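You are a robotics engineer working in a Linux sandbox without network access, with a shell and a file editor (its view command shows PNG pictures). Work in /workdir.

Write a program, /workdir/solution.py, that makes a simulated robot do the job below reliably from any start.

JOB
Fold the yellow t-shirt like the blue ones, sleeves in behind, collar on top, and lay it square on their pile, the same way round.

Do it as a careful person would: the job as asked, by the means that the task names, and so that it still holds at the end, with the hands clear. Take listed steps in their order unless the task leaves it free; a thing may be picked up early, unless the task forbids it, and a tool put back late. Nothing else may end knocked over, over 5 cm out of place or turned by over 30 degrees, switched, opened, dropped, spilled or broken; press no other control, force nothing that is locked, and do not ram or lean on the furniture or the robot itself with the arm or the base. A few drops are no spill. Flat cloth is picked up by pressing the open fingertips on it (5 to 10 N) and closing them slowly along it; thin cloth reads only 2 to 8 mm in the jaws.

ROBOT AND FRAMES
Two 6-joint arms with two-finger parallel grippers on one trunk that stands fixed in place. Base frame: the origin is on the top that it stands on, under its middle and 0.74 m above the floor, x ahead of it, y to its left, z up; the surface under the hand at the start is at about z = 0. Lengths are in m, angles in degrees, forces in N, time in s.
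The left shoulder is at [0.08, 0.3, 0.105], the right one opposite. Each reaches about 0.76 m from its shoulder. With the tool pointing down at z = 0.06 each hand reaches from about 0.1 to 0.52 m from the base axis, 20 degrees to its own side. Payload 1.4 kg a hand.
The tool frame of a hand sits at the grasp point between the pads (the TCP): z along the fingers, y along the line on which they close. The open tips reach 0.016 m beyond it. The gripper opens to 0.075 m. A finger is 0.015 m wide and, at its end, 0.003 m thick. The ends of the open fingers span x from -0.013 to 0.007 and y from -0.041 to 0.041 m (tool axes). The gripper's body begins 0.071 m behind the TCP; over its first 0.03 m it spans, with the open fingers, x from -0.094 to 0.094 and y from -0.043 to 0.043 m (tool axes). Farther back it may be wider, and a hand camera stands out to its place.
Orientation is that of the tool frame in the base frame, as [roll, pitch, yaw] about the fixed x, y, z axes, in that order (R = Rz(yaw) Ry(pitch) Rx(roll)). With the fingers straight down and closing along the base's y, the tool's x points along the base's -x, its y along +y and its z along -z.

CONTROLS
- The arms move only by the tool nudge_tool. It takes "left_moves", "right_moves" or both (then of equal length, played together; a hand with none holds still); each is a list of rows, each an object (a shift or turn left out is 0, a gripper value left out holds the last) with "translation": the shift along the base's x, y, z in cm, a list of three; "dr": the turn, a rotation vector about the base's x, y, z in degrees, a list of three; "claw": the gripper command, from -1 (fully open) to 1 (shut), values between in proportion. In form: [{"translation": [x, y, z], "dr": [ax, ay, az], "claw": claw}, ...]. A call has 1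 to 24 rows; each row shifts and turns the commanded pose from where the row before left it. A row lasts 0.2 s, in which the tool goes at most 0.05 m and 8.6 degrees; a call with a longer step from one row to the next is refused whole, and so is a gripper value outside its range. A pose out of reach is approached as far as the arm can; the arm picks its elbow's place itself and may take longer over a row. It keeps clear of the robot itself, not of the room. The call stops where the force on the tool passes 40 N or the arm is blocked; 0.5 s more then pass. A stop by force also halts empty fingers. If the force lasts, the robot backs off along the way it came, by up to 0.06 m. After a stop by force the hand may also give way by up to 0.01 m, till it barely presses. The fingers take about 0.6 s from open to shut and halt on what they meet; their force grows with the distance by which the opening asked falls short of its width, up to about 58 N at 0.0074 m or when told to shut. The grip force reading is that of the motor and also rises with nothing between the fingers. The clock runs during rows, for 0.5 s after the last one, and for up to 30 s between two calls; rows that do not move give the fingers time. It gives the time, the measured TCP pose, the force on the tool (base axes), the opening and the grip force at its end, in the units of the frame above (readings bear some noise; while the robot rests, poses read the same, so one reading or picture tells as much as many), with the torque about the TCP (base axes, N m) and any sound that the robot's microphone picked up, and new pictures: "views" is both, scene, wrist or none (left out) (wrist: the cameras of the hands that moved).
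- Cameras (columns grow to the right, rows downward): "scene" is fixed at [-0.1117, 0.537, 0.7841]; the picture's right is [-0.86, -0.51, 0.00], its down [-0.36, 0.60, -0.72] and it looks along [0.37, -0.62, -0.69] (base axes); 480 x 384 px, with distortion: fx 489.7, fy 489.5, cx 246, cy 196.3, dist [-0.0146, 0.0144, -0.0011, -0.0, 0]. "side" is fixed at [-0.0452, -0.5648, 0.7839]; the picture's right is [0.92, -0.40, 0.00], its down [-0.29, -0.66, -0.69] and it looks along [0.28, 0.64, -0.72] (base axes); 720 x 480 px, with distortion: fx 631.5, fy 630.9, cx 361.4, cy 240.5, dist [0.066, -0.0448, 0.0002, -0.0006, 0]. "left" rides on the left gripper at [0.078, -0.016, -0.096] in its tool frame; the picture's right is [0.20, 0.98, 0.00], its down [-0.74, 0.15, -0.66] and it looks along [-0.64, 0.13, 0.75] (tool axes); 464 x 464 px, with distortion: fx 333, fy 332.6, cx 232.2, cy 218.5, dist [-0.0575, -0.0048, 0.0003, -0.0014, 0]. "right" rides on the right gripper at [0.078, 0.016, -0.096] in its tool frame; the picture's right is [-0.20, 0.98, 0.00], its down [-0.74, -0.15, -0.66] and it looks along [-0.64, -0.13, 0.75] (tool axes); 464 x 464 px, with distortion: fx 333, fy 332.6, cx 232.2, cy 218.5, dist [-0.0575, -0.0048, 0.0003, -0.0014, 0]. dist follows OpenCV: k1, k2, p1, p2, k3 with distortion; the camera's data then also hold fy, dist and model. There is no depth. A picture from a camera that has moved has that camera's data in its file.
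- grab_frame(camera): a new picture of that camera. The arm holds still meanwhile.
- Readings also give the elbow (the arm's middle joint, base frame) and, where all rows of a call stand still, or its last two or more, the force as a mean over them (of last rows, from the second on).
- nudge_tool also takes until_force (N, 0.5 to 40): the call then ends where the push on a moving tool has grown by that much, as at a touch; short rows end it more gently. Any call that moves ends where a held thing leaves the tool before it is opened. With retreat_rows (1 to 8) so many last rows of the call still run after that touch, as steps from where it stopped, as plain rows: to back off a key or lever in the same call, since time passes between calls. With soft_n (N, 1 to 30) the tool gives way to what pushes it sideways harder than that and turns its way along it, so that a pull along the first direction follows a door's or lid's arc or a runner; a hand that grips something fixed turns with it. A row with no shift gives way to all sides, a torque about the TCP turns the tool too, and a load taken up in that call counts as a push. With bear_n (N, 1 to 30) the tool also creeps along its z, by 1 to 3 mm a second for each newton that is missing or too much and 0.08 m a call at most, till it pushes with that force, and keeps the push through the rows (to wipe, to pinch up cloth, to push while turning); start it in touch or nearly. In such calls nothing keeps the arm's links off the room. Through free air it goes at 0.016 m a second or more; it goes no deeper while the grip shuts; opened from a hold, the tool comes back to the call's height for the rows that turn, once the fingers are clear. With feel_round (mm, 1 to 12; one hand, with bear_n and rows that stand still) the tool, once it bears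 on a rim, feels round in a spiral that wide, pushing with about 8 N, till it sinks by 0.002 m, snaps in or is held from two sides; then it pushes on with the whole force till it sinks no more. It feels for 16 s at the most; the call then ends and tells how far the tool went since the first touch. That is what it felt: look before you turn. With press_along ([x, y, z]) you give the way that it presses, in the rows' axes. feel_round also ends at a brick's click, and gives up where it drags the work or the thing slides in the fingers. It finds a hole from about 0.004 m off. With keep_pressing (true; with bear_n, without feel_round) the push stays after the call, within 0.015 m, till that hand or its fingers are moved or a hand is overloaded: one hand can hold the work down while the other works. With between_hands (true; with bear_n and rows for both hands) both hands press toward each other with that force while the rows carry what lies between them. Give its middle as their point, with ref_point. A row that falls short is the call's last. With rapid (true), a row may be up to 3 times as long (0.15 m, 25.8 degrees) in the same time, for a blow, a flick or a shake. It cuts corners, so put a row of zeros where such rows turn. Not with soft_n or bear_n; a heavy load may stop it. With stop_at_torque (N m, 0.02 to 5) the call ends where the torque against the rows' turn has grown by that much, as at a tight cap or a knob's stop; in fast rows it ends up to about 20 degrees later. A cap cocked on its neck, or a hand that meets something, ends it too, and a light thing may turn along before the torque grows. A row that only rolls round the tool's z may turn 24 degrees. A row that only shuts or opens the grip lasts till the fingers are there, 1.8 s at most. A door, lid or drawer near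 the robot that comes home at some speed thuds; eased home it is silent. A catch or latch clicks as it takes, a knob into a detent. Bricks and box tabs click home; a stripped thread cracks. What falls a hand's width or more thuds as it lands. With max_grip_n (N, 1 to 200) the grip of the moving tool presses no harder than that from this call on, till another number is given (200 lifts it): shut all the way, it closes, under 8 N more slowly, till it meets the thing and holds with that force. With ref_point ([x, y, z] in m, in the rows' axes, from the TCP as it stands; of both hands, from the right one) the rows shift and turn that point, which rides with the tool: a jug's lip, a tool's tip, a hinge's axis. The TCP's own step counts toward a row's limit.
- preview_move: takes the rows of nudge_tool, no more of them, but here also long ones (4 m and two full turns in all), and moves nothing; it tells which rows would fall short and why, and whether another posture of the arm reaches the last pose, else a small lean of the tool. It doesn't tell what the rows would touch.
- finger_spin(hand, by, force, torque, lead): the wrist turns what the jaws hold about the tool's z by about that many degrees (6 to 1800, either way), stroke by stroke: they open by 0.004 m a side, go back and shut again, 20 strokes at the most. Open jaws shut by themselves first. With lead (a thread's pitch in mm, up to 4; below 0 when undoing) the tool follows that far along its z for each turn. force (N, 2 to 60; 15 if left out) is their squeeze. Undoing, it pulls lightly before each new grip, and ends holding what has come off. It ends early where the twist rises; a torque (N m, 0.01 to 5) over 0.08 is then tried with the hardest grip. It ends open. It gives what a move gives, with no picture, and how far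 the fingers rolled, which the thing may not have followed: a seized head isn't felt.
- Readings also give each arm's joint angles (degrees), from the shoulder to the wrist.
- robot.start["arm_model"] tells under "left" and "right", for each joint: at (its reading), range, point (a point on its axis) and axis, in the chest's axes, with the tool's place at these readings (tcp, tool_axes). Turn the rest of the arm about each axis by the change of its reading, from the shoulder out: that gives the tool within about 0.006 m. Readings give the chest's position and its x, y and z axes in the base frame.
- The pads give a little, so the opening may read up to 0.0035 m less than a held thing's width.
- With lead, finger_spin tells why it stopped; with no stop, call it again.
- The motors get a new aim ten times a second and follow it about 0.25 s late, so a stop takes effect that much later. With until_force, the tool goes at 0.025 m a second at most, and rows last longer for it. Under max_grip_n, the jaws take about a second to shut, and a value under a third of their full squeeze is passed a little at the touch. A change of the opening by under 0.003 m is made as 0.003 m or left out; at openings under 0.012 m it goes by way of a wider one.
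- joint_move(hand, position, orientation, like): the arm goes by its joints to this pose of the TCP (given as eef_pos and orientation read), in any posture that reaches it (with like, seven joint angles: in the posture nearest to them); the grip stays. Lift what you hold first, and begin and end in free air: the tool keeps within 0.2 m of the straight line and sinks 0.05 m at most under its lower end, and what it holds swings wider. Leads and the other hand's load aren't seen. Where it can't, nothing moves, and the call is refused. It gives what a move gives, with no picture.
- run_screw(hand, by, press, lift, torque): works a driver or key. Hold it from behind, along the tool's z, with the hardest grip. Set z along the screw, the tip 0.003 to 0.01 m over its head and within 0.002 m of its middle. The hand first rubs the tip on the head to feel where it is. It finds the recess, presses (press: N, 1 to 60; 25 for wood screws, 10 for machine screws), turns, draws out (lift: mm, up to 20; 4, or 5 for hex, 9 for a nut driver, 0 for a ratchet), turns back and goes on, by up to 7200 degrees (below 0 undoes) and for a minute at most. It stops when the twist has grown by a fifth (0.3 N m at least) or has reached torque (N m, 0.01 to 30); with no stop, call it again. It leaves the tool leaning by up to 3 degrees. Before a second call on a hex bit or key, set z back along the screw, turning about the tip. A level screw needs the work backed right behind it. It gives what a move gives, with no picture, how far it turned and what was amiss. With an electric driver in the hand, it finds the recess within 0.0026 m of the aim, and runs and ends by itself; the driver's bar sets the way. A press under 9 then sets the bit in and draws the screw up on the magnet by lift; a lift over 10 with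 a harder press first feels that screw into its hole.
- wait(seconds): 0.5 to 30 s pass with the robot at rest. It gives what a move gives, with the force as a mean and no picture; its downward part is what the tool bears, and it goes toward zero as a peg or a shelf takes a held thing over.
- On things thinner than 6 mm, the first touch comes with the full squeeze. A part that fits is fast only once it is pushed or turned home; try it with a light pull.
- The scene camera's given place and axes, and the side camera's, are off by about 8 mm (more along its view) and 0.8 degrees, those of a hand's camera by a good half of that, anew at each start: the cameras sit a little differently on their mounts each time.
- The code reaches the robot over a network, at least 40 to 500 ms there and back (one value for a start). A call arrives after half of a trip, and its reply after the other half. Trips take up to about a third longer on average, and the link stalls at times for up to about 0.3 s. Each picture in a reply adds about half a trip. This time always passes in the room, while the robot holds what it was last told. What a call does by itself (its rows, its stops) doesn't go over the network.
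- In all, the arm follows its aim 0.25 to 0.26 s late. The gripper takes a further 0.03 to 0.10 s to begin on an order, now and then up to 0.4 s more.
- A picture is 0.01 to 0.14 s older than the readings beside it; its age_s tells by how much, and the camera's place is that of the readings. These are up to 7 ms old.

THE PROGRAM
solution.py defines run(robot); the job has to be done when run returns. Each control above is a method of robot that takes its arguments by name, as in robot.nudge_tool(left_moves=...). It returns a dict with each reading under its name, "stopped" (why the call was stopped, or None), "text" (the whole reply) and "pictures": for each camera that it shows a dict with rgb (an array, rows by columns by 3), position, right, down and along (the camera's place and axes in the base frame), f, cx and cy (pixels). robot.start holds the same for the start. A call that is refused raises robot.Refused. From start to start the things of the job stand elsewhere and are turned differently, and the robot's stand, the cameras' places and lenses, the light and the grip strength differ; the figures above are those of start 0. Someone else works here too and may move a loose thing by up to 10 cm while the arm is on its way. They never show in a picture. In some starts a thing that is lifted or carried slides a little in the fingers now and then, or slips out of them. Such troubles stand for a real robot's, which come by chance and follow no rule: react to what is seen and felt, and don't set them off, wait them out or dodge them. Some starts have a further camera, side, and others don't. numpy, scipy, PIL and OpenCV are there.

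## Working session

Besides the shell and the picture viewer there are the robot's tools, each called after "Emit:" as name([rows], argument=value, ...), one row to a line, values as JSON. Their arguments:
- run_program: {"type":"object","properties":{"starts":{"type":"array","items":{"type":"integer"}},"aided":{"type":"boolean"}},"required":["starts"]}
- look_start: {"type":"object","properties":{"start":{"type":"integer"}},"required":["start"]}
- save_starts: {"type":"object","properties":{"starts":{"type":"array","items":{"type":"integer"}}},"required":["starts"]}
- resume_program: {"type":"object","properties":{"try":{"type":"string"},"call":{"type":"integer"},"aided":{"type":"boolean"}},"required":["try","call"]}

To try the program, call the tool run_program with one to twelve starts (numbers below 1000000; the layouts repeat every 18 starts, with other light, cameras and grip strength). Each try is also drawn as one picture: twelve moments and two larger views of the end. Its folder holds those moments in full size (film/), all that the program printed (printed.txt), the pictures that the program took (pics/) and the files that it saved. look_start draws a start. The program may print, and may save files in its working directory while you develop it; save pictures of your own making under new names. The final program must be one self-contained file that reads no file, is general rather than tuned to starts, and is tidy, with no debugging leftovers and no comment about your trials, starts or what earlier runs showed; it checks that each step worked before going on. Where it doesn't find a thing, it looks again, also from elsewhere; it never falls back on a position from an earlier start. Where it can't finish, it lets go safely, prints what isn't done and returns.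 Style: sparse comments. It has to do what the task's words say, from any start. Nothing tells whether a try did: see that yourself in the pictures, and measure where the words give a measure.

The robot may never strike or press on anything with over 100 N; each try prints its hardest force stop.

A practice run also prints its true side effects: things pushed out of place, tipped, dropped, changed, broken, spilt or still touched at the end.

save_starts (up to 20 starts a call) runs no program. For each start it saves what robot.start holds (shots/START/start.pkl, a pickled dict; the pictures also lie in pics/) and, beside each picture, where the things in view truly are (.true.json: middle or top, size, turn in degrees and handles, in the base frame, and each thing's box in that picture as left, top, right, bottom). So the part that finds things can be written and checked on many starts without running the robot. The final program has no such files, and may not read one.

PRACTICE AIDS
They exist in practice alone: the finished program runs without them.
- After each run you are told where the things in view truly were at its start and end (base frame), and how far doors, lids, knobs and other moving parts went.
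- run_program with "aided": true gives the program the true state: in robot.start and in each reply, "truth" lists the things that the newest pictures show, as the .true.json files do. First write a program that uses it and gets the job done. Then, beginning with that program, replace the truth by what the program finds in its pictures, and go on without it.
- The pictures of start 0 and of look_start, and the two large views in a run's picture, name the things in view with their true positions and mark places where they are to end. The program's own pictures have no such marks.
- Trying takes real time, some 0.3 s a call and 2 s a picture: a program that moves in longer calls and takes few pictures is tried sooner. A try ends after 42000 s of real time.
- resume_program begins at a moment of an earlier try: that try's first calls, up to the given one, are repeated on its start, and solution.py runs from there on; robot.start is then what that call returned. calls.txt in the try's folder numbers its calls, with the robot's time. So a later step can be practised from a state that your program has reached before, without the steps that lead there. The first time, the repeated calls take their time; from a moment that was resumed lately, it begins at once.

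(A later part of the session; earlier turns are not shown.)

```bash
cd /workdir; cat src/e_shirt.py src/f_room.py
```

```text
# The t-shirt. Its own coordinates run across from the middle and up from the hem.

HALF = np.array([(.143, 0), (.143, .215), (.185, .205), (.228, .285), (.125, .348), (.048, .383), (0, .372)])
OUTLINE = symmetric(HALF)
BODY = np.delete(OUTLINE, [2, 3, 9, 10], 0)
CENTRE = np.array([0, .19])
HEM_CORNER, CUFF, PRINT = HALF[0], HALF[3], np.array([0, .232])
POINTS = {(name, s): (HALF[i] * (s, 1), unit(inward) * (s, 1)) for s in (1, -1) for name, i, inward in (
    ('hem', 0, (-1, 1)), ('cuff', 3, (-7, -2)), ('shoulder', 4, (-1, -2)), ('neck', 5, (0, -1)))}
SHEET = np.array([.33, 0])


def rim(mask):
    contours = cv2.findContours(mask.astype(np.uint8), cv2.RETR_EXTERNAL, cv2.CHAIN_APPROX_NONE)[0]
    return ORIGIN + CELL * max(contours, key=len)[:, 0, ::-1]


def mirrored(p, on, normal):
    return p - 2 * ((p - on) @ normal) * normal


IN_SHIRT, IN_BODY = (depth_in(fill(polygon - CENTRE + SHEET)) for polygon in (OUTLINE, BODY))
STITCHES = np.vstack([along(OUTLINE, .03), OUTLINE]) - CENTRE
BULKS = GRID[::20, ::20][IN_SHIRT[::20, ::20] > 0] - SHEET
SURE = np.where(lookup(IN_BODY, STITCHES + SHEET) > -.015, 1, .5)


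def cover(p, normal, offset):
    """How far inside the cloth from the other side of a fold a point of the t-shirt lies."""
    p = p - CENTRE
    return lookup(IN_SHIRT, p - 2 * (p @ normal - offset) * normal + SHEET)


def exposure(p, normal, offset):
    return .02 if abs((p - CENTRE) @ normal - offset) < .03 else -cover(p, normal, offset)


class Shape:
    """What the cameras show of the t-shirt from above, and how each point of its rim could be pinched."""

    def __init__(self, rig, views, height=None):
        maps = [Colours(v, height or rig.ground(GRID) + .005) for v in views]
        self.seen = sum(m.seen for m in maps)
        votes = sum((m.yellow > .22) & m.seen for m in maps)
        against = sum((m.yellow <= .22) & (m.light > 3.1) & m.seen for m in maps)
        mask = (votes > 0) & (against <= self.seen // 4) & morph(rig.table, cv2.MORPH_DILATE, .1)
        mask = largest(morph(morph(mask, cv2.MORPH_OPEN, .002), cv2.MORPH_CLOSE, .004))
        self.mask = ndimage.binary_fill_holes(mask)
        self.points, self.depth = GRID[self.mask], depth_in(self.mask)
        self.area = len(self.points) * CELL ** 2
        self.hidden = (self.seen == 0) & (self.depth > -.01)
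        red = sum((m.red > .5) & (m.light > 2.8) & m.seen for m in maps) > .3 * self.seen
        self.print = GRID[morph(red & (self.depth > .002), cv2.MORPH_OPEN, .002)]
        blue = (sum((m.blue > 0) & m.seen for m in maps) > .3 * self.seen) & (rig.pile.outside(GRID) > .02)
        self.printed = len(self.print) > 25 or morph(blue & (self.depth > .01), cv2.MORPH_OPEN, .002).sum() > 15
        plain = [m.seen & (self.depth > .012) & (m.yellow > .22) for m in maps]
        shading = sum(abs(blur(m.light, 1.5, k) - blur(m.light, 6, k)) * k for m, k in zip(maps, plain))
        self.wrinkles = shading.sum() / (np.sum(plain) + 1)
        if self.area:
            self.rim, self.middle = rim(self.mask), self.points.mean(0)
            soft = blur(self.mask, 10)
            self.bluntness = lookup(soft, self.rim)
            self.inward = unit(lookup(np.stack(np.gradient(soft), -1), self.rim))
            self.risk, self.deeper = .1 * rig.hazard(self.rim, self.inward), 0.

    def shun(self, places):
        for p in places:
            self.risk += .03 * (dist(self.rim, p) < .025)

    def grasp(self, cost, bias=0.):
        """The pinch at the point of the rim that costs least."""
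        i = (cost + self.risk).argmin()
        inward = unit(self.inward[i] + bias)
        return Grasp(self.rim[i] + self.deeper * inward, inward)

    def grasp_tip(self, near, out, within=.04, bias=0.):
        """The pinch near a place at the point that stands out farthest in a direction."""
        return self.grasp(2 * hinge(dist(self.rim, near) - within) - (self.rim - near) @ out, bias)

    def grasp_pair(self, frame, apart, deeper=0.):
        """Two pinches side by side on the edge on which the frame stands, the left one first."""
        u, v = frame.own(self.points).T
        return [Grasp(frame((x, v[abs(u - x) < .008].min(initial=.03) + self.deeper + deeper)), frame.v)
                for x in np.array([-.5, .5]) * (apart - .5 * self.deeper)]


class Lie:
    """The t-shirt's outline, shrunk by wrinkles and with at most one fold, fitted to a shape."""

    def __init__(self, shape, anchors=()):
        self.shape, rng = shape, np.random.default_rng(0)
        self.edge = shape.rim[np.linspace(0, len(shape.rim) - 1, 56).astype(int)]
        self.anchors = list(anchors) + ([(PRINT, shape.print.mean(0))] if len(shape.print) > 25 else [])
        turns = np.radians(range(0, 360, 12))
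        X = np.array([(0, 0, a, b, d, .97, .97) for a, b, d in product(turns, turns, (0, .03, .06, .09, .12, .16))]
                     + [(0, 0, a, 0, .3, s, s) for a in turns for s in (.88, .97)])
        seeds = []
        for x in X[np.argsort(self.misfit(X, .03))[:600]]:
            if all(abs(wrap(x[2] - x[3] - s[2] + s[3])) > .4 or abs(x[4] - s[4]) > .05 for s in seeds):
                seeds.append(x)
        X = np.array(seeds[:24])
        for spread in .88 ** np.arange(28):
            trials = X[:, None] + spread * rng.normal(size=(len(X), 60, 7)) * (.012, .012, .12, .15, .018, .025, .025)
            trials[:, 0] = X
            trials[..., 3:5] *= np.where(trials[..., 4:5] < 0, -1, 1)
            cost = self.misfit(trials, .015 + .015 * spread)
            X = trials[np.arange(len(X)), cost.argmin(1)][np.argsort(cost.min(1))[:max(4, int(34 * spread))]]
        self.error = self.misfit(X[0], .015)
        self.origin, self.turn, self.normal, self.offset, self.size = (a[0] for a in self.unpack(X[0]))
        self.flap = ((BULKS * self.size) @ self.normal > self.offset).mean()
        self.unfolded = self.flap < .12
        self.offset = .3 if self.unfolded else self.offset
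        self.known = self.error < .012 + .1 * hinge(shape.area - .07) and shape.area > .056
        v = heading(self.turn + np.pi / 2)
        self.frame = upright(self.origin - v * CENTRE[1] * self.size[1], v)

    def unpack(self, X):
        X = X[..., None, :]
        normal, offset, turn, size = heading(X[..., 3]), X[..., 4], X[..., 2] - X[..., 3], X[..., 5:]
        beyond = dot(BULKS, normal) - offset
        alone = 1 - .5 * (lookup(IN_SHIRT, BULKS - 2 * beyond[..., None] * normal + SHEET) > 0)
        middle = ((BULKS - 2 * hinge(beyond)[..., None] * normal) * alone[..., None]).sum(-2) / alone.sum(-1)[..., None]
        return self.shape.middle + X[..., :2] - rotated(middle[..., None, :], turn), turn, normal, offset, size

    def misfit(self, X, scale):
        origin, turn, normal, offset, size = self.unpack(X)

        def laid(p):
            p = p * size
            return origin + rotated(p - 2 * hinge(dot(p, normal) - offset)[..., None] * normal, turn)

        def loss(e):
            return np.log1p((e / scale) ** 2).mean(-1)

        p = rotated(self.edge - origin, -turn)
        room = offset - dot(p, normal)
        both = p / size + SHEET, (p + 2 * room[..., None] * normal) / size + SHEET
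        shirt, body = (np.minimum(room, np.maximum(*(lookup(f, q) for q in both))) for f in (IN_SHIRT, IN_BODY))
        total = loss(np.maximum(hinge(-shirt) + .5 * hinge(shirt), body)) + loss(.11 * (size[..., 0, :] - 1))
        total += loss(hinge(-lookup(self.shape.depth, laid(STITCHES))) * SURE)
        if self.anchors:
            own, places = np.moveaxis(self.anchors, 1, 0)
            total += .15 * np.minimum(*(loss(hinge(dist(laid(own * (s, 1) - CENTRE), places) - .03)) for s in (1, -1)))
        return scale * np.sqrt(total)

    def place(self, p):
        p = (p - CENTRE) * self.size
        return self.origin + rotated(p - 2 * hinge(p @ self.normal - self.offset)[..., None] * self.normal, self.turn)

    def roughness(self):
        """Under 1 if the t-shirt lies flat enough to be folded."""
        corners = np.array([POINTS[name, s][0] for name in ('hem', 'cuff') for s in (1, -1)])
        return max(self.error / .0085, self.flap / .07, self.shape.wrinkles / .038, (.118 - self.shape.area) / .012,
                   (1 - self.size.min()) / .06, -lookup(self.shape.depth, self.place(corners)).min() / .037)

    def face(self):
        """1 if the main part lies front up, -1 if front down, 0 if that can't be told."""
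        beyond = (PRINT - CENTRE) @ self.normal - self.offset
        if abs(beyond) < .03 or not self.shape.printed and cover(PRINT, self.normal, self.offset) > -.015:
            return 0
        return (1 if self.shape.printed else -1) * (1 if beyond < 0 else -1)

    def grasp(self, name):
        """A grasp at a named point, the point of the t-shirt that it holds and the doubt of that; None if not free."""
        own, inward = POINTS[name]
        place = self.place(own)
        grasp = self.shape.grasp_tip(place, unit(place - self.place(own + .01 * inward)))
        off, held = dist(grasp.edge, place), own + BITE * inward
        if off > .06 or exposure(own + .015 * inward, self.normal, self.offset) < .01:
            return None
        slip = rotated(grasp.held - self.place(held), -self.turn)
        if (held - CENTRE) @ self.normal > self.offset:
            slip = mirrored(slip, 0, self.normal)
        slip = slip - inward * min(slip @ inward, 0)
        return grasp, held + (.9 if self.unfolded else .5) * slip, (300 if self.unfolded else 100) * hinge(off - .015)


class Box:
    """The rectangle that folded cloth fills, with a frame on the middle of the edge opposite the collar."""

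    def __init__(self, shape, way):
        self.shape = shape
        self.middle, self.way, self.size = fit_box(shape.points, way)
        self.frame = upright(self.middle - self.way * self.size[1] / 2, self.way)
        self.filled = shape.area / self.size.prod()
        self.jut = (abs(upright(self.middle, self.way).own(shape.rim)) - self.size / 2).max()

    def roughness(self, size):
        """Under 1 if the cloth fills a rectangle of about this size with nothing sticking out."""
        return max(*abs(self.size - size) / .024, (1 - self.filled) / .11, self.jut / .015)

    def shows_front(self):
        """Whether the print lies on top, in the middle and below the collar."""
        if len(self.shape.print) < 12:
            return False
        u, v = self.frame.own(self.shape.print.mean(0))
        return abs(u) < .03 and v < .1


# Choosing where on the table to work.

FOLD, STRIP, COLLAR_HALF = .087, .37, .2
PACKET = np.array([.172, .189])


def lay_frames():
    """Every way to lay a held edge down: its middle, its direction from right to left, and the way the cloth trails."""
    x, y, a, s = (g.ravel() for g in np.meshgrid(np.arange(.06, .6, .02), np.arange(-.44, .45, .02),
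                                                 np.radians(np.arange(-30, 211, 10)), (1, -1)))
    return Frame(np.c_[x, y], heading(a), s[:, None] * across(heading(a)))


def best_frames(frames, cost, within):
    """The cheapest frames, each clearly apart from those before it."""
    limit, cost = cost.min() + within, cost.copy()
    for _ in range(5):
        i = cost.argmin()
        if cost[i] < limit:
            yield i
        cost[dist(frames.origin, frames.origin[i]) + .25 * dist(frames.v, frames.v[i]) < .08] = np.inf


def lattice(width, first, last):
    return list(product(np.linspace(-.5, .5, 5) * width, np.linspace(first, last, 7)))


def swing(start, end):
    """How far the line from the right hand to the left one turns without the arms crossing."""
    return wrap(angle(end) - np.pi / 2) - wrap(angle(start) - np.pi / 2)


def laying_turns(grasps, frame):
    """How far the hands swing round each other in a lay, and for each the jaws' last direction and their turn."""
    two = len(grasps) == 2
    turn = swing(grasps['left'].held - grasps['right'].held, frame.u) if two else 0
    jaws = {h: unit(frame.direction((-.7 * SIDE[h] * two, 1))) for h in grasps}
    return turn, jaws, {h: turn + wrap(angle(jaws[h]) - angle(g.inward) - turn, np.pi) for h, g in grasps.items()}


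def laying_cost(frames, grasps, span, length):
    turn, jaws, twists = laying_turns(grasps, frames)
    ends = {h: frames((SIDE[h] * span / 2, 0)) for h in grasps}
    starts = {h: p + (length + .02) * frames.v for h, p in ends.items()}
    cost = sum(holding_cost(tuple(grasps), [ends[h] - t * jaws[h] for h in grasps], jaws.values()) for t in (0, .04)) / 2
    for h, g in grasps.items():
        r = dist(starts[h], foot(h)[:2])
        cost += (hinge(r - .58) / .03) ** 2 + (hinge(.24 - r) / .03) ** 2 + (hinge(.07 - starts[h][:, 0]) / .03) ** 2
        cost += .3 * wrist_turn(h, g.held, g.inward, ends[h], twists[h])
    return cost + (crossing_cost(*starts.values()) + .3 * turn ** 2 if len(grasps) == 2 else 0)


class Halving:
    """Folding a strip in half from its hem or its collar, after drawing it some way along the table."""
    WAYS = list(product((True, False), (0, .05, .1, .15, .2)))

    def __init__(self, strip, length, from_hem, drag):
        self.from_hem, self.drag = from_hem, drag
        self.end = strip if from_hem else upright(strip((0, length)), -strip.v)
        self.line = length - COLLAR_HALF if from_hem else COLLAR_HALF
        self.packet = upright(self.end((0, self.line + .013 - drag)), self.end.v)


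class Room:
    """How well each place suits the folding, given the table, what lies on it and the arms' reach."""

    def __init__(self, rig):
        self.pile = rig.pile
        self.unfit = blur(600 * hinge(.01 - depth_in(rig.table)) + 25 * rig.ground(GRID, .015) / Pile.HEIGHT
                          + 40 * (TO_STAND < 0) + 150 * rig.clutter, 4)
        landing = {s: solve({h: [key(at(self.pile.frame((-s * SIDE[h] * PAIR / 2, v)), z), self.pile.way, SIDE_BY_SIDE[kind])
                                 for v, z, kind in ((.13, .25, LOOSE), (0, .14, LOOSE), (-.085, .06, RELEASE))]
                             for h in HANDS}, rig.ground, MARGIN, close=True)[2] for s in (1, -1)}
        self.landing = {s: min(.5 * (cost - min(landing.values())), 80) for s, cost in landing.items()}
        log('LANDING', landing)
        x, y, a = np.meshgrid(np.arange(.14, .58, .015), np.arange(-.39, .4, .015), np.arange(24) * np.pi / 12, indexing='ij')
        sites = upright(np.stack([x, y], -1) - CENTRE[1] * heading(a), heading(a))
        cost = self.folding_cost(sites)
        cost = ndimage.gaussian_filter(cost.clip(0, cost.min() + 120), (.8, .8, .45), mode=('nearest', 'nearest', 'wrap'))
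        self.sites, self.costs = (part[cost < cost.min() + 70] for part in (sites, cost))

    def floor(self, frame, points):
        return np.mean([lookup(self.unfit, frame(p)) for p in points], 0)

    def crowding(self, p, room):
        return np.clip((room - self.pile.outside(p)) / .001, 0, 40)

    def folding_cost(self, shirt):
        """How hard it is to fold a t-shirt that lies in this frame and to bring it to the pile."""
        cost = 2 * self.floor(shirt, lattice(.2, -.03, .4)) + self.floor(shirt, along(OUTLINE, .08))
        for s in (1, -1):
            ends = [POINTS[name, s][0] - (s * .012, 0) for name in ('hem', 'cuff')]
            places, folded = [shirt(p) for p in ends], [shirt((2 * s * FOLD - u, v)) for u, v in ends]
            cost = cost + easiest((places, [shirt.u] * 2), (folded, [shirt.u] * 2))
            cost = cost + sum(np.minimum(self.crowding(p, .06), 15 + hinge(self.pile.outside(p) + .035) / .001) for p in places)
        return cost + np.min([np.minimum(*self.halving_costs(Halving(shirt, STRIP, *way))) for way in Halving.WAYS], 0)

    def halving_costs(self, how):
        """Costs with the left hand on the left and on the right, as seen from the end that is held."""
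        stations = [(.012, 1), (.02 - how.drag, .3), (2 * how.line - BITE - how.drag, .3)]
        cost = 20 * how.drag + 6 * (not how.from_hem) + 3 * self.floor(how.packet, lattice(.2, 0, .2))
        cost = cost + np.minimum(*self.carrying_costs(how.packet, how.from_hem))
        cost = cost + sum(self.crowding(how.end((u, v)), .045) for u in (-.07, .07)
                          for v in (0, -how.drag, how.line - how.drag, 2 * how.line - how.drag))
        return [cost + sum(weight * pair_cost(how.end((0, v)), s * how.end.v) for v, weight in stations) for s in (1, -1)]

    def carrying_costs(self, packet, flip):
        costs = []
        for s in (1, -1):
            landing = -s if flip else s
            turn = angle(landing * self.pile.way) - angle(s * packet.v)
            costs.append(pair_cost(packet((0, .012)), s * packet.v) + self.landing[landing] + turn ** 2
                         + (hinge(abs(turn) - 2.4) / .13) ** 2)
        return costs
```

```bash
cd /workdir; cat src/g_job.py
```

```text
# The job: spread the t-shirt face down, fold in both sides, fold it in half and lay it on the pile.

MOST_MOVES = 44


class Untidy(Exception):
    """The cloth doesn't lie as the next step needs it, so it has to be spread anew."""


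def assignments(grasps, *later):
    """The ways to share the grasps among the hands, the easiest first."""
    stations = [([g.held for g in grasps], [g.inward for g in grasps]), *later]
    costs = {hands: sum(holding_cost(hands, *s) for s in stations)
             + sum(dist(g.held, foot(h)[:2]) for h, g in zip(hands, grasps)) for hands in choices(len(grasps))}
    return [{h: grasps[hands.index(h)] for h in HANDS if h in hands}
            for hands in sorted(costs, key=costs.get) if costs[hands] < min(costs.values()) + 20]


def expected_pair(frame, apart, deeper=0.):
    return [Grasp(frame((x, deeper)), frame.v) for x in (-apart / 2, apart / 2)]


class Job:
    def __init__(self, robot):
        self.rig = Rig(robot)
        self.room = self.shape = self.grasps = self.kept = None
        self.place = np.array([.3, 0])
        self.anchors, self.released, self.shunned = [], [], []
        self.moves = self.misses = self.drapes = self.lays = 0

    def observe(self, radius=.28, height=None):
        rig = self.rig
        views = rig.look(dist(GRID, self.place) < radius)
        for _ in range(6):
            shape = Shape(rig, views, height)
            if shape.area < .01:
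                region = rig.table
            elif len(views) == 2:
                region = shape.depth > -.04
            elif shape.hidden.sum() > 25 and len(views) < 8:
                region = morph(shape.hidden, cv2.MORPH_DILATE, .025)
            else:
                break
            views += rig.look(region, views)
        else:
            raise Unfinished('the yellow t-shirt was not found')
        if self.follow_pile(views):
            shape = Shape(rig, views, height)
        self.shape, self.place = shape, shape.middle
        shape.deeper = .006 * min(self.misses, 2)
        shape.shun(self.shunned)
        note(self, views, shape)

    def follow_pile(self, views):
        """Measures the pile anew if enough of it shows, and looks again if it seems to have been moved."""
        rig = self.rig
        for again in (True, False):
            seen = Pile(views, rig.table, rig.pile)
            astray = (seen.mask & (abs(rig.pile.outside(GRID) - .085) < .05)).sum() * CELL ** 2 > .001
            log('PILE score %.2f' % seen.score, 'astray' * bool(astray), 'moved', rig.pile.frame.own(seen.middle), 'turn %.0f' % np.degrees(wrap(angle(seen.way) - angle(rig.pile.way))))
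            if seen.score < .22 and not astray:
                return False
            if not again or seen.apart(rig.pile) < .02:
                break
            views = views + rig.look(np.minimum(seen.outside(GRID), rig.pile.outside(GRID)) < .04, views)
        rig.pile = seen
        if seen.apart(self.room.pile) > .02:
            self.room = Room(rig)
        return True

    def feasible(self, options, release):
        """The hands, path and postures of the first option that the arms can reach."""
        for grasps, path in options:
            Q = self.rig.plan(grasps, path, release)
            if Q is not None:
                return grasps, path, Q
        return None

    def act(self, options, release=SWEEP, pace=.025, turn_back=False):
        """Carries out the first option that the arms can reach, if there is one."""
        plan = self.feasible(options, release)
        if plan is None:
            return False
        if self.moves >= MOST_MOVES:
            raise Unfinished('the t-shirt could not be folded neatly and stacked')
        self.grasps, path, Q = plan
        self.moves += 1
        self.kept = self.rig.handle(tuple(self.grasps), Q, release, pace, turn_back)
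        if self.kept is None:
            self.misses += 1
            self.shunned += [g.edge for g in self.grasps.values()] * (self.misses > 1)
        else:
            self.misses, self.shunned = 0, []
            self.released = [path[-1][h][0][:2] for h in self.kept]
        return True

    def shuns(self, grasps):
        return sum(dist(g.edge, p) < .03 for g in grasps for p in self.shunned)

    # Spreading.

    def laying_path(self, grasps, span, length, frame):
        """Lifts the cloth till it hangs free, then draws it down onto the table."""
        held = [g.held for g in grasps.values()]
        middle, half = np.mean(held, 0), (held[0] - held[-1]) / 2
        turn, jaws, twists = laying_turns(grasps, frame)
        start = frame((0, length + .02))
        top, low = length + .03 + .6 * self.rig.ground(start, .06), .05 + self.rig.ground(middle)
        stops = [(middle + (start - middle) * t ** 1.5, low + (top - low) * min(1, 1.25 * t), t)
                 for t in np.linspace(0, 1, 6)[1:]]
        stops += [(start + (frame((0, .045)) - start) * t, top + (.035 - top) * t, 1) for t in np.linspace(0, 1, 6)[1:]]
        path = []
        for m, z, t in stops:
            arm = heading(angle(half) + turn * t) * (dist(half, 0) * (1 - t) + span / 2 * t)
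            path.append({h: (at(m + SIDE[h] * arm, z), rotated(g.inward, twists[h] * t)) for h, g in grasps.items()})
        return path + [{h: (at(frame((SIDE[h] * (span / 2 - .005 * (span > 0)), 0)), .01), jaws[h]) for h in grasps}]

    def lay(self, grasps, span, length, frame):
        """Lays the cloth down in this frame, if the arms can reach."""
        if not self.act([(grasps, self.laying_path(grasps, span, length, frame))], pace=.04):
            return False
        if self.kept:
            self.place = frame((0, length / 2))
        if self.kept is not None:
            self.drapes = self.drapes + 1 if len(grasps) == len(self.kept) == 1 else 0
        return True

    def lay_out(self, grasps, span, length):
        """Lays the cloth where both hands can get at its corners."""
        frames = lay_frames()
        cost = self.room.floor(frames, lattice(max(.17, .85 * span), .01, length))
        cost += 1.5 * dist(frames((0, length / 2)), (.27, 0))
        pairs = [[(s * (span / 2 + .02), 0), (s * .115, .275)] for s in (1, -1)] if span else [[(0, 0), (0, length)]]
        for pair in pairs:
            cost += easiest(([frames(p) for p in pair], [None] * 2))
            cost += sum(self.room.crowding(frames(p), .08) for p in pair) / 4 / len(pairs)
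        log('LAY', 'span %.3f cost %.1f' % (span, cost.min()))
        return any(self.lay(hands, span, length, frames[i]) for hands in assignments(grasps)
                   for i in best_frames(frames, cost + laying_cost(frames, hands, span, length), 25))

    def pinching_cost(self, found):
        grasps = [g for g, _, _ in found]
        return easiest(([g.held for g in grasps], [g.inward for g in grasps])) + 10 * self.shuns(grasps) + sum(
            doubt + 30 * self.rig.hazard(g.edge, g.inward) ** 2
            + (2 + 3 * self.lays) * any(dist(g.edge, p) < .06 for p in self.released) for g, _, doubt in found)

    def hang_by_side(self, lie, insistence):
        """Hangs the t-shirt from one side's hem corner and cuff, and lays it down, face down if it can."""
        sites, plans = self.room.sites, []
        for s in (1, -1):
            found = [lie.grasp((name, s)) for name in ('hem', 'cuff')]
            if not all(found):
                continue
            (first, hem, _), (second, cuff, _) = found
            span, base = dist(hem, cuff) + .025, self.room.costs - self.room.costs.min() + self.pinching_cost(found)
            for (awkward, grasps), flip in product(zip((0, 12), assignments([first, second])), (1, -1)):
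                shirts = Frame(sites.origin, flip * sites.u, sites.v)
                line = unit(cuff - hem) * (1 if grasps['left'] is second else -1)
                trail = across(line) * np.sign(across(line) @ (CENTRE - hem))
                frames = Frame(shirts((hem + cuff) / 2), shirts.direction(line), shirts.direction(trail))
                cost = base + awkward + laying_cost(frames, grasps, span, .41) + insistence * (flip * lie.face() > 0)
                plans += [(cost[i], grasps, span, frames[i], [(p, shirts[i](p)) for p in (hem, cuff)], sites[i], flip)
                          for i in best_frames(frames, cost, 60)]
        for cost, grasps, span, frame, anchors, site, flip in sorted(plans, key=lambda plan: plan[0])[:12]:
            log('SIDE LAY cost %.1f span %.3f face' % (cost, span), lie.face(), 'then', flip * lie.face(), *[a[0] for a in anchors], 'site', site(CENTRE), np.degrees(angle(site.v)).round())
            if cost < 140 and self.lay(grasps, span, .41, frame):
                self.anchors = anchors * (self.kept == HANDS)
                return True
        return False

    def hang_by_pair(self, lie):
        """Hangs the t-shirt from two known points, such that one side's hem corner and cuff come to lie free."""
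        options = []
        for found in combinations([g for g in map(lie.grasp, POINTS) if g], 2):
            (first, a, _), (second, b, _) = found
            normal = across(unit(b - a))
            free = max(min(exposure(POINTS[name, s][0], normal, (a - CENTRE) @ normal) for name in ('hem', 'cuff'))
                       for s in (1, -1))
            cost = self.pinching_cost(found) + 12 * all(
                any(dist(g.edge, p) < .05 for p in self.released) for g in (first, second))
            if dist(a, b) > .22 and free > .012 and cost < 25:
                length = abs((OUTLINE - a) @ normal).max()
                options.append((cost - 100 * min(free, .05), [first, second], min(dist(a, b) + .015, .43), length))
        log('PAIR', len(options))
        return any(self.lay_out(*option[1:]) for option in sorted(options, key=lambda o: o[0])[:2])

    def hang_by_tips(self):
        """The end that hangs lowest is a corner, and what hangs lowest from a corner is the one opposite."""
        shape, released = self.shape, self.released
        cost = .3 * shape.bluntness + .004 * np.minimum(*(reach_cost(h, shape.rim) for h in HANDS))
        if len(released) == 1:
            ends = [shape.grasp(cost + s * dist(shape.rim, released[0])) for s in (1, -1)]
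            length = dist(ends[0].edge, ends[1].edge)
            log('TIPS', 'length %.3f' % length)
            if length > (.35 if self.drapes > 1 else .395) and self.pinching_cost([(g, 0, 0) for g in ends]) < 30:
                if self.lay_out(ends, min(length - .003, .43), .27):
                    return True
            if self.drapes < 3:
                cost = cost - dist(shape.rim, released[0])
            else:
                released, self.drapes = [g.edge for g in ends], 0
        if len(released) == 2:
            aside = abs((shape.rim - released[0]) @ across(unit(released[1] - released[0])))
            cost = cost - aside + sum(hinge(.12 - dist(shape.rim, p)) for p in released)
        cost = cost + 10 * (self.rig.hazard(shape.rim, shape.inward) >= 1)
        for _ in range(6):
            grasp = shape.grasp(cost)
            if cost.min() < 5 and self.lay_out([grasp], 0, .44):
                return True
            cost = cost + (dist(shape.rim, grasp.edge) < .05)
        return False

    def hang_by_middle(self):
        """Picks the cloth up with both fingers on it, which leaves what lies under it in place."""
        rig, points = self.rig, self.shape.points
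        cost = .003 * np.minimum(*(reach_cost(h, points) for h in HANDS)) - lookup(self.shape.depth, points)
        p = points[(cost + hinge(.04 - abs(rig.pile.outside(points)))).argmin()]
        level = rig.ground(p) - .006 * (1 + min(self.misses, 2))
        log('MIDDLE')
        return any(self.lay_out([Grasp(p - .009 * d, d, level, 0)], 0, .4) for d in (across(unit(p)), unit(p)))

    def spread(self):
        """Works on till the t-shirt lies flat and face down where it can be folded."""
        self.lays = 0
        while True:
            lie, self.anchors = Lie(self.shape, self.anchors), []
            log('LIE area %.3f error %.1f flap %.2f wrinkles %.0f rough %.2f size' % (self.shape.area, 1000 * lie.error, lie.flap, 1000 * self.shape.wrinkles, lie.roughness()), lie.size, 'at', lie.frame(CENTRE), np.degrees(angle(lie.frame.v)).round(), 'print', len(self.shape.print), 'face', lie.face())
            if lie.face() < 0 and lie.unfolded and lie.roughness() < 1.05 + .1 * hinge(self.lays - 1) and self.can_finish(lie):
                return lie
            known = lie.known and self.lays < 6
            if known and self.hang_by_side(lie, 80 if lie.roughness() < 1.3 else 20 + 15 * self.lays):
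                self.lays += self.kept is not None
            elif known and self.hang_by_pair(lie):
                self.lays += self.lays > 0
            elif self.hang_by_tips() or self.hang_by_middle():
                self.lays = min(self.lays, 2)
            else:
                raise Unfinished('the yellow t-shirt is out of reach')
            self.observe()

    # Folding.

    def folding_path(self, grasps, on, normal, height, arch, drag=0.):
        """Draws the grasped points some way out, then takes them over a line to their mirror images."""
        pulls = np.linspace(0, drag, 1 + round(drag / .05))[1:]
        path = [{h: (at(g.pinched + d * normal, .022), g.inward) for h, g in grasps.items()} for d in pulls]
        for t in np.linspace(0, 1, 7)[1:]:
            path.append({})
            for h, g in grasps.items():
                d, goal = (g.held - on) @ normal, mirrored(g.inward, 0, normal)
                jaws = rotated(g.inward, t * wrap(angle(goal) - angle(g.inward), np.pi)) if t < 1 else goal
                z = self.rig.ground(g.held) * (1 - t) + height + arch * d * np.sin(np.pi * t)
                path[-1][h] = at(g.held + (drag - 2 * t * d) * normal, z), jaws
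        return path

    def side_tips(self, shirt, size, s, beyond):
        """Pinches at the hem corner and cuff of one side, as far as they lie beyond the line of its fold."""
        tips = [self.shape.grasp_tip(shirt(POINTS[name, s][0] * size), shirt.direction(out), .055, -.6 * s * shirt.u)
                for name, out in (('hem', (s * .75, -.66)), ('cuff', (s * .96, .27)))]
        return [g for g in tips if s * shirt.own(g.edge)[0] > FOLD + beyond]

    def side_options(self, shirt, s, tips, height):
        on, normal = shirt((s * FOLD, 0)), s * shirt.u
        ends = [mirrored(g.held, on, normal) for g in tips], [mirrored(g.inward, 0, normal) for g in tips]
        return ((hands, self.folding_path(hands, on, normal, height, .9)) for hands in assignments(tips, ends))

    def halving_options(self, strip, length, pair):
        """Ways to fold the strip in half after which the pile can be reached, the easiest first."""
        ways = []
        for way in Halving.WAYS:
            how = Halving(strip, length, *way)
            grasps = pair(how.end, PAIR, .006 * (not how.from_hem))
            ways += [(cost + 10 * self.shuns(grasps), how, dict(zip(HANDS, grasps[::s])))
                     for s, cost in zip((1, -1), self.room.halving_costs(how))]
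        for cost, how, grasps in sorted(ways, key=lambda way: way[0])[:6]:
            log('HALVING', 'hem' if how.from_hem else 'collar', how.drag, 'cost %.0f' % cost)
            carries = self.carrying_options(expected_pair(how.packet, PAIR), how.packet, PACKET[1], how.from_hem)
            if self.feasible(carries, VARIANT['carry']):
                height = .03 if how.from_hem else .022
                yield grasps, self.folding_path(grasps, how.end((0, how.line)), -how.end.v, height, .7, how.drag)

    def can_finish(self, lie):
        """Whether the t-shirt could be folded where it lies and then be brought to the pile."""
        shirt = lie.frame
        log('FOLDING COST', self.room.folding_cost(shirt), self.room.costs.min())
        if self.room.folding_cost(shirt) > self.room.costs.min() + 60 + 15 * self.lays:
            return False
        for s in (1, -1):
            tips = self.side_tips(shirt, lie.size, s, .02)
            if len(tips) < 2 or not self.feasible(self.side_options(shirt, s, tips, .015), SWEEP):
                return False
        return bool(self.feasible(self.halving_options(shirt, STRIP, expected_pair), VARIANT['half']))

    def follow(self, shirt, kept):
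        """The t-shirt's frame, shifted so that a part of its rim that wasn't handled lies on the rim again."""
        frames, moved = nearby(shirt(CENTRE), shirt.v, .04, .15)
        misfit = np.mean([np.log1p((lookup(self.shape.depth, frames(p - CENTRE)) / .006) ** 2) for p in kept], 0)
        best = (misfit + 4 * moved).argmin()
        log('FOLLOW', shirt.own(frames.origin[best]) - CENTRE, 'turn %.2f misfit %.2f' % (frames.v[best] @ shirt.u, misfit[best]))
        if misfit[best] > 1.2:
            raise Untidy('the t-shirt has shifted')
        return upright(frames[best](-CENTRE), frames.v[best])

    def fold_side(self, shirt, size, s, height):
        for tries in range(5):
            tips = self.side_tips(shirt, size, s, .03 if tries else .02)
            if not tips:
                return shirt
            rim = shirt.own(self.shape.rim[::5])
            log('FOLD SIDE', s, [shirt.own(g.edge) for g in tips])
            if tries == 4 or not self.act(self.side_options(shirt, s, tips, height)):
                break
            self.observe(.26, .008)
            shirt = self.follow(shirt, rim[s * rim[:, 0] < .05])
        raise Untidy('a side is not folded in')

    def fold_in_half(self, way):
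        for _ in range(5):
            box = Box(self.shape, way)
            log('BOX', box.size, 'filled %.2f jut %.3f wrinkles %.0f' % (box.filled, box.jut, 1000 * self.shape.wrinkles))
            options = self.halving_options(box.frame, box.size[1], self.shape.grasp_pair)
            if box.roughness((.162, box.size[1].clip(.36, .38))) > 1.6 or not self.act(options, VARIANT['half'], turn_back=True):
                break
            log('HALF')
            collar = self.grasps['left'].inward
            if self.kept:
                self.place = np.mean(self.released, 0) - .06 * collar
            self.observe(.24, .014)
            packet = Box(self.shape, collar)
            if packet.size[1] < .3:
                return packet
        raise Untidy('the t-shirt is not folded in half')

    def fold(self, lie):
        shirt = lie.frame
        first = min((1, -1), key=lambda s: min((dist(shirt((s * .15, .15)), p) for p in self.released), default=0))
        shirt = self.fold_side(shirt, lie.size, first, .011)
        shirt = self.fold_side(shirt, lie.size, -first, .018)
        return self.fold_in_half(shirt.v)

    # Stacking.

    def carrying_path(self, grasps, packet, length, flip):
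        """Peels the folded edge up till the cloth hangs free, then draws it down onto the pile."""
        pile, top, hang = self.rig.pile, Pile.HEIGHT, length - BITE
        target = upright(pile.frame((0, .003 - length / 2)), pile.way)
        held = np.array([g.pinched for g in grasps.values()])
        ends = np.array([target(packet.own(p) * (-1 if flip else 1, 1)) for p in held])
        turn, middle, end = swing(held[0] - held[1], ends[0] - ends[1]), held.mean(0), ends.mean(0)
        lifted, start, high = middle + .8 * hang * packet.v, end + (hang + .06) * pile.way, top + hang + .035
        stops = [(middle + (lifted - middle) * t ** 1.3, .02 + (high - .02) * t, 0) for t in (.25, .5, .75, 1)]
        stops += [(lifted + (start - lifted) * t, high, t) for t in (.2, .4, .6, .8, .96, 1, 1)]
        stops += [(start + (end + .05 * pile.way - start) * t, high + (top + .045 - high) * t, 1) for t in (.33, .67, 1)]
        path = [{h: (at(m + rotated(p - middle, turn * t), z), rotated(packet.v, turn * t)) for h, p in zip(grasps, held)}
                for m, z, t in stops]
        return path + [{h: (at(p, top + .018), pile.way) for h, p in zip(grasps, ends)}]

    def carrying_options(self, grasps, packet, length, flip):
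        for cost, s in sorted(zip(self.room.carrying_costs(packet, flip), (1, -1))):
            shared = dict(zip(HANDS, grasps[::s]))
            if cost < 250:
                yield shared, self.carrying_path(shared, packet, length, flip)

    def carry(self, box):
        """Takes the folded cloth to the pile, turning it over if it lies face down."""
        rig = self.rig
        for _ in range(5):
            report(self, box)
            if box.roughness(PACKET - (.01, 0)) > 1.4 or self.shape.printed and not box.shows_front():
                break
            region = rig.pile.outside(GRID) < .05
            views = rig.look(region)
            self.follow_pile(views + rig.look(region, views))
            pairs = [self.shape.grasp_pair(box.frame, apart) for apart in (np.clip(box.size[0] - .034, PAIR, .15), PAIR - .006)]
            options = (option for pair in pairs
                       for option in self.carrying_options(pair, box.frame, box.size[1], not self.shape.printed))
            log('CARRY', not self.shape.printed)
            if not self.act(options, VARIANT['carry'], turn_back=True):
                break
            if self.kept == HANDS:
                return
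            self.observe(.2, .014)
            box = Box(self.shape, box.way)
        raise Untidy('the folded t-shirt was not brought to the pile')

    def inspect(self):
        """The cloth on the pile, and a measure that is under 1 if it lies square there."""
        self.place = self.rig.pile.middle
        self.observe(.2, Pile.HEIGHT + .014)
        pile = self.rig.pile
        box = Box(self.shape, pile.way)
        turn = abs(wrap(angle(box.way) - angle(pile.way)))
        edges = abs(pile.frame.own(box.middle)) + abs(box.size * (1 + .5 * turn) - PACKET) / 2
        report(self, box, 'mis %.2f' % max(edges.max() / .018, turn / .11))
        return box, max(edges.max() / .018, turn / .11)

    def square_up(self):
        """Shifts and turns the cloth on the pile till it lies square."""
        experiments(self)
        for tries in range(6):
            box, off = self.inspect()
            pile, rough = self.rig.pile, box.roughness(PACKET)
            if not box.shows_front() or rough > 1.3 or pile.outside(box.middle) > -.03 or off < 1 and rough > 1.1:
                break
            if off < 1 + .1 * hinge(tries - 2) and rough <= 1.1:
                return
            log('SLIDE')
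            self.rig.slide(box.middle, pile.middle, wrap(angle(pile.way) - angle(box.way)), Pile.HEIGHT + .004)
        raise Untidy('the folded t-shirt does not lie neatly on the pile')

    def work(self):
        shape = Shape(self.rig, self.rig.survey())
        self.room, self.place = Room(self.rig), shape.middle if shape.area else self.place
        self.observe(.2)
        while True:
            try:
                self.carry(self.fold(self.spread()))
                return self.square_up()
            except Untidy as why:
                log('UNTIDY', why)
                self.moves += 1
                if self.moves > MOST_MOVES - 8:
                    raise Unfinished(why)
                self.released, self.drapes = [], 0
                self.observe(.22)
```

```bash
cd /workdir; cat dev/x6.py dev/devlog.py dev/fk.sh dev/ops.sh mk2.sh; grep -n "clearance\|solve(\|transit(\|refine(" dev/fake3.py dev/c55.py; cat dev/c55.py
```

```text
CAP = 165 * 60
VARIANT = dict(carry=(WITHDRAW, SHORT_SWEEP)[START // 18 % 2], half=(WITHDRAW, SHORT_SWEEP)[START // 18 % 2])


def report(job, box, *more):
    pile = job.rig.pile
    log('PACKET', pile.frame.own(box.middle), box.size, 'turn %.0f filled %.2f jut %.3f wrinkles %.0f' % (np.degrees(wrap(angle(box.way) - angle(pile.way))), box.filled, box.jut, 1000 * job.shape.wrinkles),
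        'rough %.2f' % box.roughness(PACKET), *more, 'print', len(job.shape.print) and box.frame.own(job.shape.print.mean(0)))


def tug(job, box, goal, turn):
    """One hand pinches the rim and pulls."""
    shape, rho = job.shape, .074
    P, want = shape.rim - box.middle, np.r_[goal - box.middle, turn * rho]
    A = np.stack([np.stack([1 + 0 * P[:, 0], 0 * P[:, 0]], -1), np.stack([0 * P[:, 0], 1 + 0 * P[:, 0]], -1), across(P) / rho], 1)
    F = np.linalg.pinv(A) @ want
    left = dist(np.einsum('nij,nj->ni', A, F), want)
    w = F + (dot(across(P), F) / rho ** 2)[:, None] * across(P)
    cost = left + .01 * hinge(dot(unit(w), shape.inward) + .3) + (P @ box.way > .045) + .002 * np.minimum(*(reach_cost(h, shape.rim, shape.inward) for h in HANDS))
    i = cost.argmin()
    g = Grasp(shape.rim[i], shape.inward[i], Pile.HEIGHT + .002, .012)
    log('TUG at', box.frame.own(g.edge), 'by', w[i] @ np.c_[box.frame.u, box.frame.v], 'left %.3f' % left[i])
    job.act(((hands, [{h: (at(g.pinched + t * w[i], .06), rotated(g.inward, t * turn)) for h in hands} for t in (.5, 1)]) for hands in assignments([g])), VARIANT['carry'], .012)


def experiments(job):
    if 'f_start' in os.getcwd() and START < 100:
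        return
    s = 1 if START % 2 else -1
    levels = (.008, .001)[::s]
    for kind, level, offset, twist in (('rub', levels[0], (0, 0), 0), ('rub', levels[1], (s * .012, .012), .2 * s), ('tug', 0, (0, 0), 0), ('rub', levels[0], (-s * .012, -.012), -.2 * s)):
        box, off = job.inspect()
        pile = job.rig.pile
        if box.roughness(PACKET) > 2 or pile.outside(box.middle) > -.02 or time.time() - T0 > CAP + 2400:
            return
        goal, turn = pile.frame(offset), wrap(angle(pile.way) + twist - angle(box.way))
        log('EXP', kind, level, 'by', (goal - box.middle) @ np.c_[pile.frame.u, pile.frame.v], 'turn %.0f' % np.degrees(turn))
        if kind == 'rub':
            job.rig.slide(box.middle, goal, turn, Pile.HEIGHT + level)
        else:
            tug(job, box, goal, turn)


def note(job, views, shape):
    job.count = getattr(job, 'count', -1) + 1
    t = true_shirt(job.rig)
    log('NOTE', job.count, 'views', len(views), 'hidden', shape.hidden.sum(), 'cpu %.0f' % time.process_time(), t and (t['lies_open'], t['top_z']))
    dump('step%d' % job.count, job.rig, views, anchors=job.anchors, released=job.released, centre=shape.middle, clutter=np.packbits(job.rig.clutter), all=job.rig.reply.get('truth'),
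         grasps=job.grasps and {h: (g.edge, g.inward) for h, g in job.grasps.items()})


def timed(act):
    def call(job, *a, **kw):
        if time.time() - T0 > CAP + 1800 * getattr(job, 'folding', 0):
            raise Unfinished('time')
        return act(job, *a, **kw)
    return call


def timed_slide(slide):
    def call(rig, *a):
        if time.time() - T0 > CAP + 2700:
            raise Unfinished('time')
        return slide(rig, *a)
    return call


Rig.slide = timed_slide(Rig.slide)


def marked(f, value):
    def call(job, *a):
        job.folding = value
        return f(job, *a)
    return call


Job.act, Job.fold_in_half, Job.spread = timed(Job.act), marked(Job.fold_in_half, 1), marked(Job.spread, 0)


def run(robot):
    job = Job(Spy(robot))
    try:
        job.work()
        print('done', job.moves)
    except Unfinished as why:
        print(why)
    except Exception:
        import traceback
        log(traceback.format_exc())
        print(traceback.format_exc()[-300:])


import os, pickle, time
LOG = open('log.txt', 'w', buffering=1)
START = int(os.getcwd().split('start')[-1].split('_')[0]) if 'start' in os.getcwd() else 0
np.set_printoptions(suppress=True, linewidth=190, precision=3)
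T0 = time.time()


def log(*a):
    print(*a, file=LOG)


def true_shirt(rig):
    return next((t for t in rig.reply.get('truth', []) if 'yellow' in t['name']), None)


def dump(name, rig, views, **more):
    vs = [dict(v.__dict__, rgb=cv2.imencode('.png', v.rgb)[1], open=np.packbits(v.open)) for v in views]
    pickle.dump(dict(views=vs, truth=true_shirt(rig), errors=rig.errors, table=np.packbits(rig.table), commanded=rig.commanded,
                     pile=rig.pile and (rig.pile.middle, rig.pile.way), **more), open(name + '.pkl', 'wb'))


class Spy:
    def __init__(s, robot):
        s.robot, s.start, s.Refused = robot, robot.start, robot.Refused

    def __getattr__(s, name):
        def call(**kw):
            t = time.time()
            if name == 'nudge_tool' and kw.get('views') == 'none' and any(r['claw'] > -.5 for h in HANDS for r in kw.get(h + '_moves', [])[-1:]) and 'f_start' not in os.getcwd():
                kw['views'] = 'both'
            r = getattr(s.robot, name)(**kw)
            if name == 'preview_move' and 'every' not in r['text']:
                log('  PREVIEW', r['text'][:230])
            if name == 'joint_move':
                log('  JOINT MOVE', np.array(kw['position']), r[kw['hand'] + '_eef_pos'], r['clock'])
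            if name == 'nudge_tool':
                log('  %4.0f +%3.0fs t=%.1f n=%d' % (t - T0, time.time() - t, r['clock'], len(kw.get('left_moves') or kw.get('right_moves'))),
                    *['%s %s F%s op %.4f %.0f' % (h[0], np.array(r[h + '_eef_pos']), np.round(r[h + '_wrist_force']).astype(int), r[h + '_opening'], r[h + '_grip_force']) for h in HANDS],
                    r['stopped'] or '', *[l[:200] for l in r['text'].split('\n') if 'reach' in l or 'sound' in l])
            return r
        return call
#!/bin/sh
cd /workdir; echo "$@" | tr ' ' '\n' | OMP_NUM_THREADS=1 OPENBLAS_NUM_THREADS=1 xargs -P2 -I{} sh -c 'python3 dev/fake3.py {} $MISS 2>&1 | tail -6 | tr "\n" " "; echo "ops $(grep -c ^NOTE /tmp/f_start{}/log.txt)"'
#!/bin/sh
r=$1; shift
for s in "$@"; do f=/workdir/runs/${r}_start$s/log.txt; [ $r = f ] && f=/tmp/f_start$s/log.txt; echo "== $s"; awk '/^NOTE/{printf "| %s: ",$2} /^LIE/{printf "a%s e%s r%s f%s ",substr($3,3),$5,$11,$NF} /^(SIDE|PAIR|TIPS|HALF$|CARRY|MISSED|LOST|MIDDLE|SLIDE)/{printf "%s ",$1} /^FOLD SIDE/{printf "FOLD "} /^(UNTIDY|ON PILE|PACKET|BOX|PILE MOVED|EXP|TUG)/{printf "%s ",$0} /^LAY/{if($3>0)printf "span%s ",$3} /PREVIEW/{printf "pv "} /^plan/{n++} /^NOTE/{if(n>1)printf "(plans %d) ",n; n=0} END{print ""}' $f | tr -d '[]'; done
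#!/bin/sh
cd /workdir; if [ $# -gt 0 ]; then cat src/[a-y]*.py dev/devlog.py "$@" > solution.py; else cat src/*.py > solution.py; fi; python3 -m py_compile solution.py
dev/fake3.py:64:            q=np.concatenate([inverse(h,*s.pose[h]) for h in HANDS]); c=clearance(q); wq=(i,n,q.round().astype(int),list(s.held)) if c<worst else wq; worst=min(worst,c)
"""Plan-only test of the best sites of layouts."""
exec(open('/workdir/dev/use.py').read())
LINES=[]
log=lambda *a:LINES.append(' '.join(map(str,a)))
VARIANT=dict(carry=WITHDRAW,half=WITHDRAW); MOST_MOVES=1e9
def rig_of(L):
    f=glob.glob(f'/workdir/runs/01[23]_start{L}/*.pkl'); rig,V,d=undump(f[0]); rig.clutter=morph(clutter(V),cv2.MORPH_DILATE,.03)
    p=true_pile(L); P=rig.pile; P.middle=np.array(p['centre'][:2]); P.way=heading(np.radians(p['yaw']+90)); P.frame=upright(P.middle,P.way)
    rig.errors={h:np.zeros(15) for h in HANDS}; rig.commanded=np.array([0,-12,76,80,90,75.]*2); rig.margin=MARGIN
    rig.handle=lambda hands,Q,*a,**k:(setattr(rig,'Q',Q),hands)[1]
    return rig
def fakeshape(rig,poly):
    s=Shape.__new__(Shape); s.mask=fill(np.array(poly)); s.points=GRID[s.mask]; s.area=len(s.points)*CELL**2; s.rim=rim(s.mask); s.deeper=0; s.printed=False; s.depth=depth_in(s.mask)
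    soft=blur(s.mask,10); s.inward=unit(lookup(np.stack(np.gradient(soft),-1),s.rim)); s.risk=.1*rig.hazard(s.rim,s.inward)
    return s
def job_of(L):
    job=Job.__new__(Job); job.rig=rig_of(L); job.moves=job.misses=job.lays=0; job.shunned=[]; job.released=[]; job.room=Room(job.rig); return job
def brief():
    out=[]
    for l in LINES:
        if l.startswith('plan'):
            f=np.array(l.split('faults')[1].split('at')[0].strip(' []').split(),float); out.append(l.split('cost')[1].split()[0]+('' if f.max()<1 else '!%s%.1f'%('pmstljc'[f.argmax()],f.max())))
        elif l.startswith('HALVING'): out.append('|'+l[8]+''.join(l.split()[2:3])+'/'+l.split()[-1])
    LINES.clear(); return ' '.join(out)
class L_: pass
if __name__=='__main__':
  ims=[]
  for L in map(int,sys.argv[1:]):
    t=time.time(); job=job_of(L); rig,room=job.rig,job.room; print('L',L,[l for l in LINES if 'LANDING' in l][-1][8:].replace('np.float64',''),'%.0fs'%(time.time()-t)); LINES.clear()
    im=np.full((*GRID.shape[:2],3),40,np.uint8); im[rig.table]=(70,95,130); im[TO_STAND<0]=0; im[rig.clutter]=(0,120,0); im[rig.pile.outside(GRID)<0]=(160,110,70); im=show(im[...,::-1]); P=rig.pile
    cv2.arrowedLine(im,tuple(px(P.middle).tolist()),tuple(px(P.middle+.08*P.way).tolist()),(255,255,255),3)
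    c=room.costs.copy(); rng=np.random.default_rng(L)
    for k in range(2):
        i=c.argmin(); F0=room.sites[i]; cv2.polylines(im,[px(np.array([F0(p) for p in OUTLINE]))],True,[(0,220,255),(255,255,255)][k],3-2*k)
        for n in range(3 if k==0 else 1):
            v=rotated(F0.v,rng.normal()*.12*(n>0)); F=upright(F0(CENTRE)+rng.normal(size=2)*.015*(n>0)-CENTRE[1]*v,v)
            lie=L_(); lie.frame=F; lie.size=np.ones(2); job.shape=fakeshape(rig,[F(p) for p in OUTLINE]); t=time.time(); ok=job.can_finish(lie)
            print('  ',k,F(CENTRE),'%4.0f'%np.degrees(angle(F.v)),'%.0f/%.0f'%(c[i],room.folding_cost(F)),'ok' if ok else 'FAIL',brief(),'%.0fs'%(time.time()-t),flush=True)
        c[dist(room.sites.origin,F0.origin)+.2*dist(room.sites.v,F0.v)<.2]=999
    out=[]
    for slide in (True,False):
        F=upright(P.frame((.01,-.1)),rotated(P.way,.15)); s=fakeshape(rig,[F(p) for p in ((-.085,0),(.085,0),(.085,.19),(-.085,.19))])
        out.append(str(bool(job.feasible(job.carrying_options(s.grasp_pair(F,.136,level=.04,creep=.012),F,.19,False,slide),WITHDRAW)))+' '+brief())
    print('   again',out)
    im=im[20:400,60:560].copy(); cv2.putText(im,str(L),(5,40),0,1.4,(255,255,255),2); cv2.imwrite('/tmp/site%d.png'%L,cv2.resize(im,(300,228),interpolation=cv2.INTER_AREA))
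```

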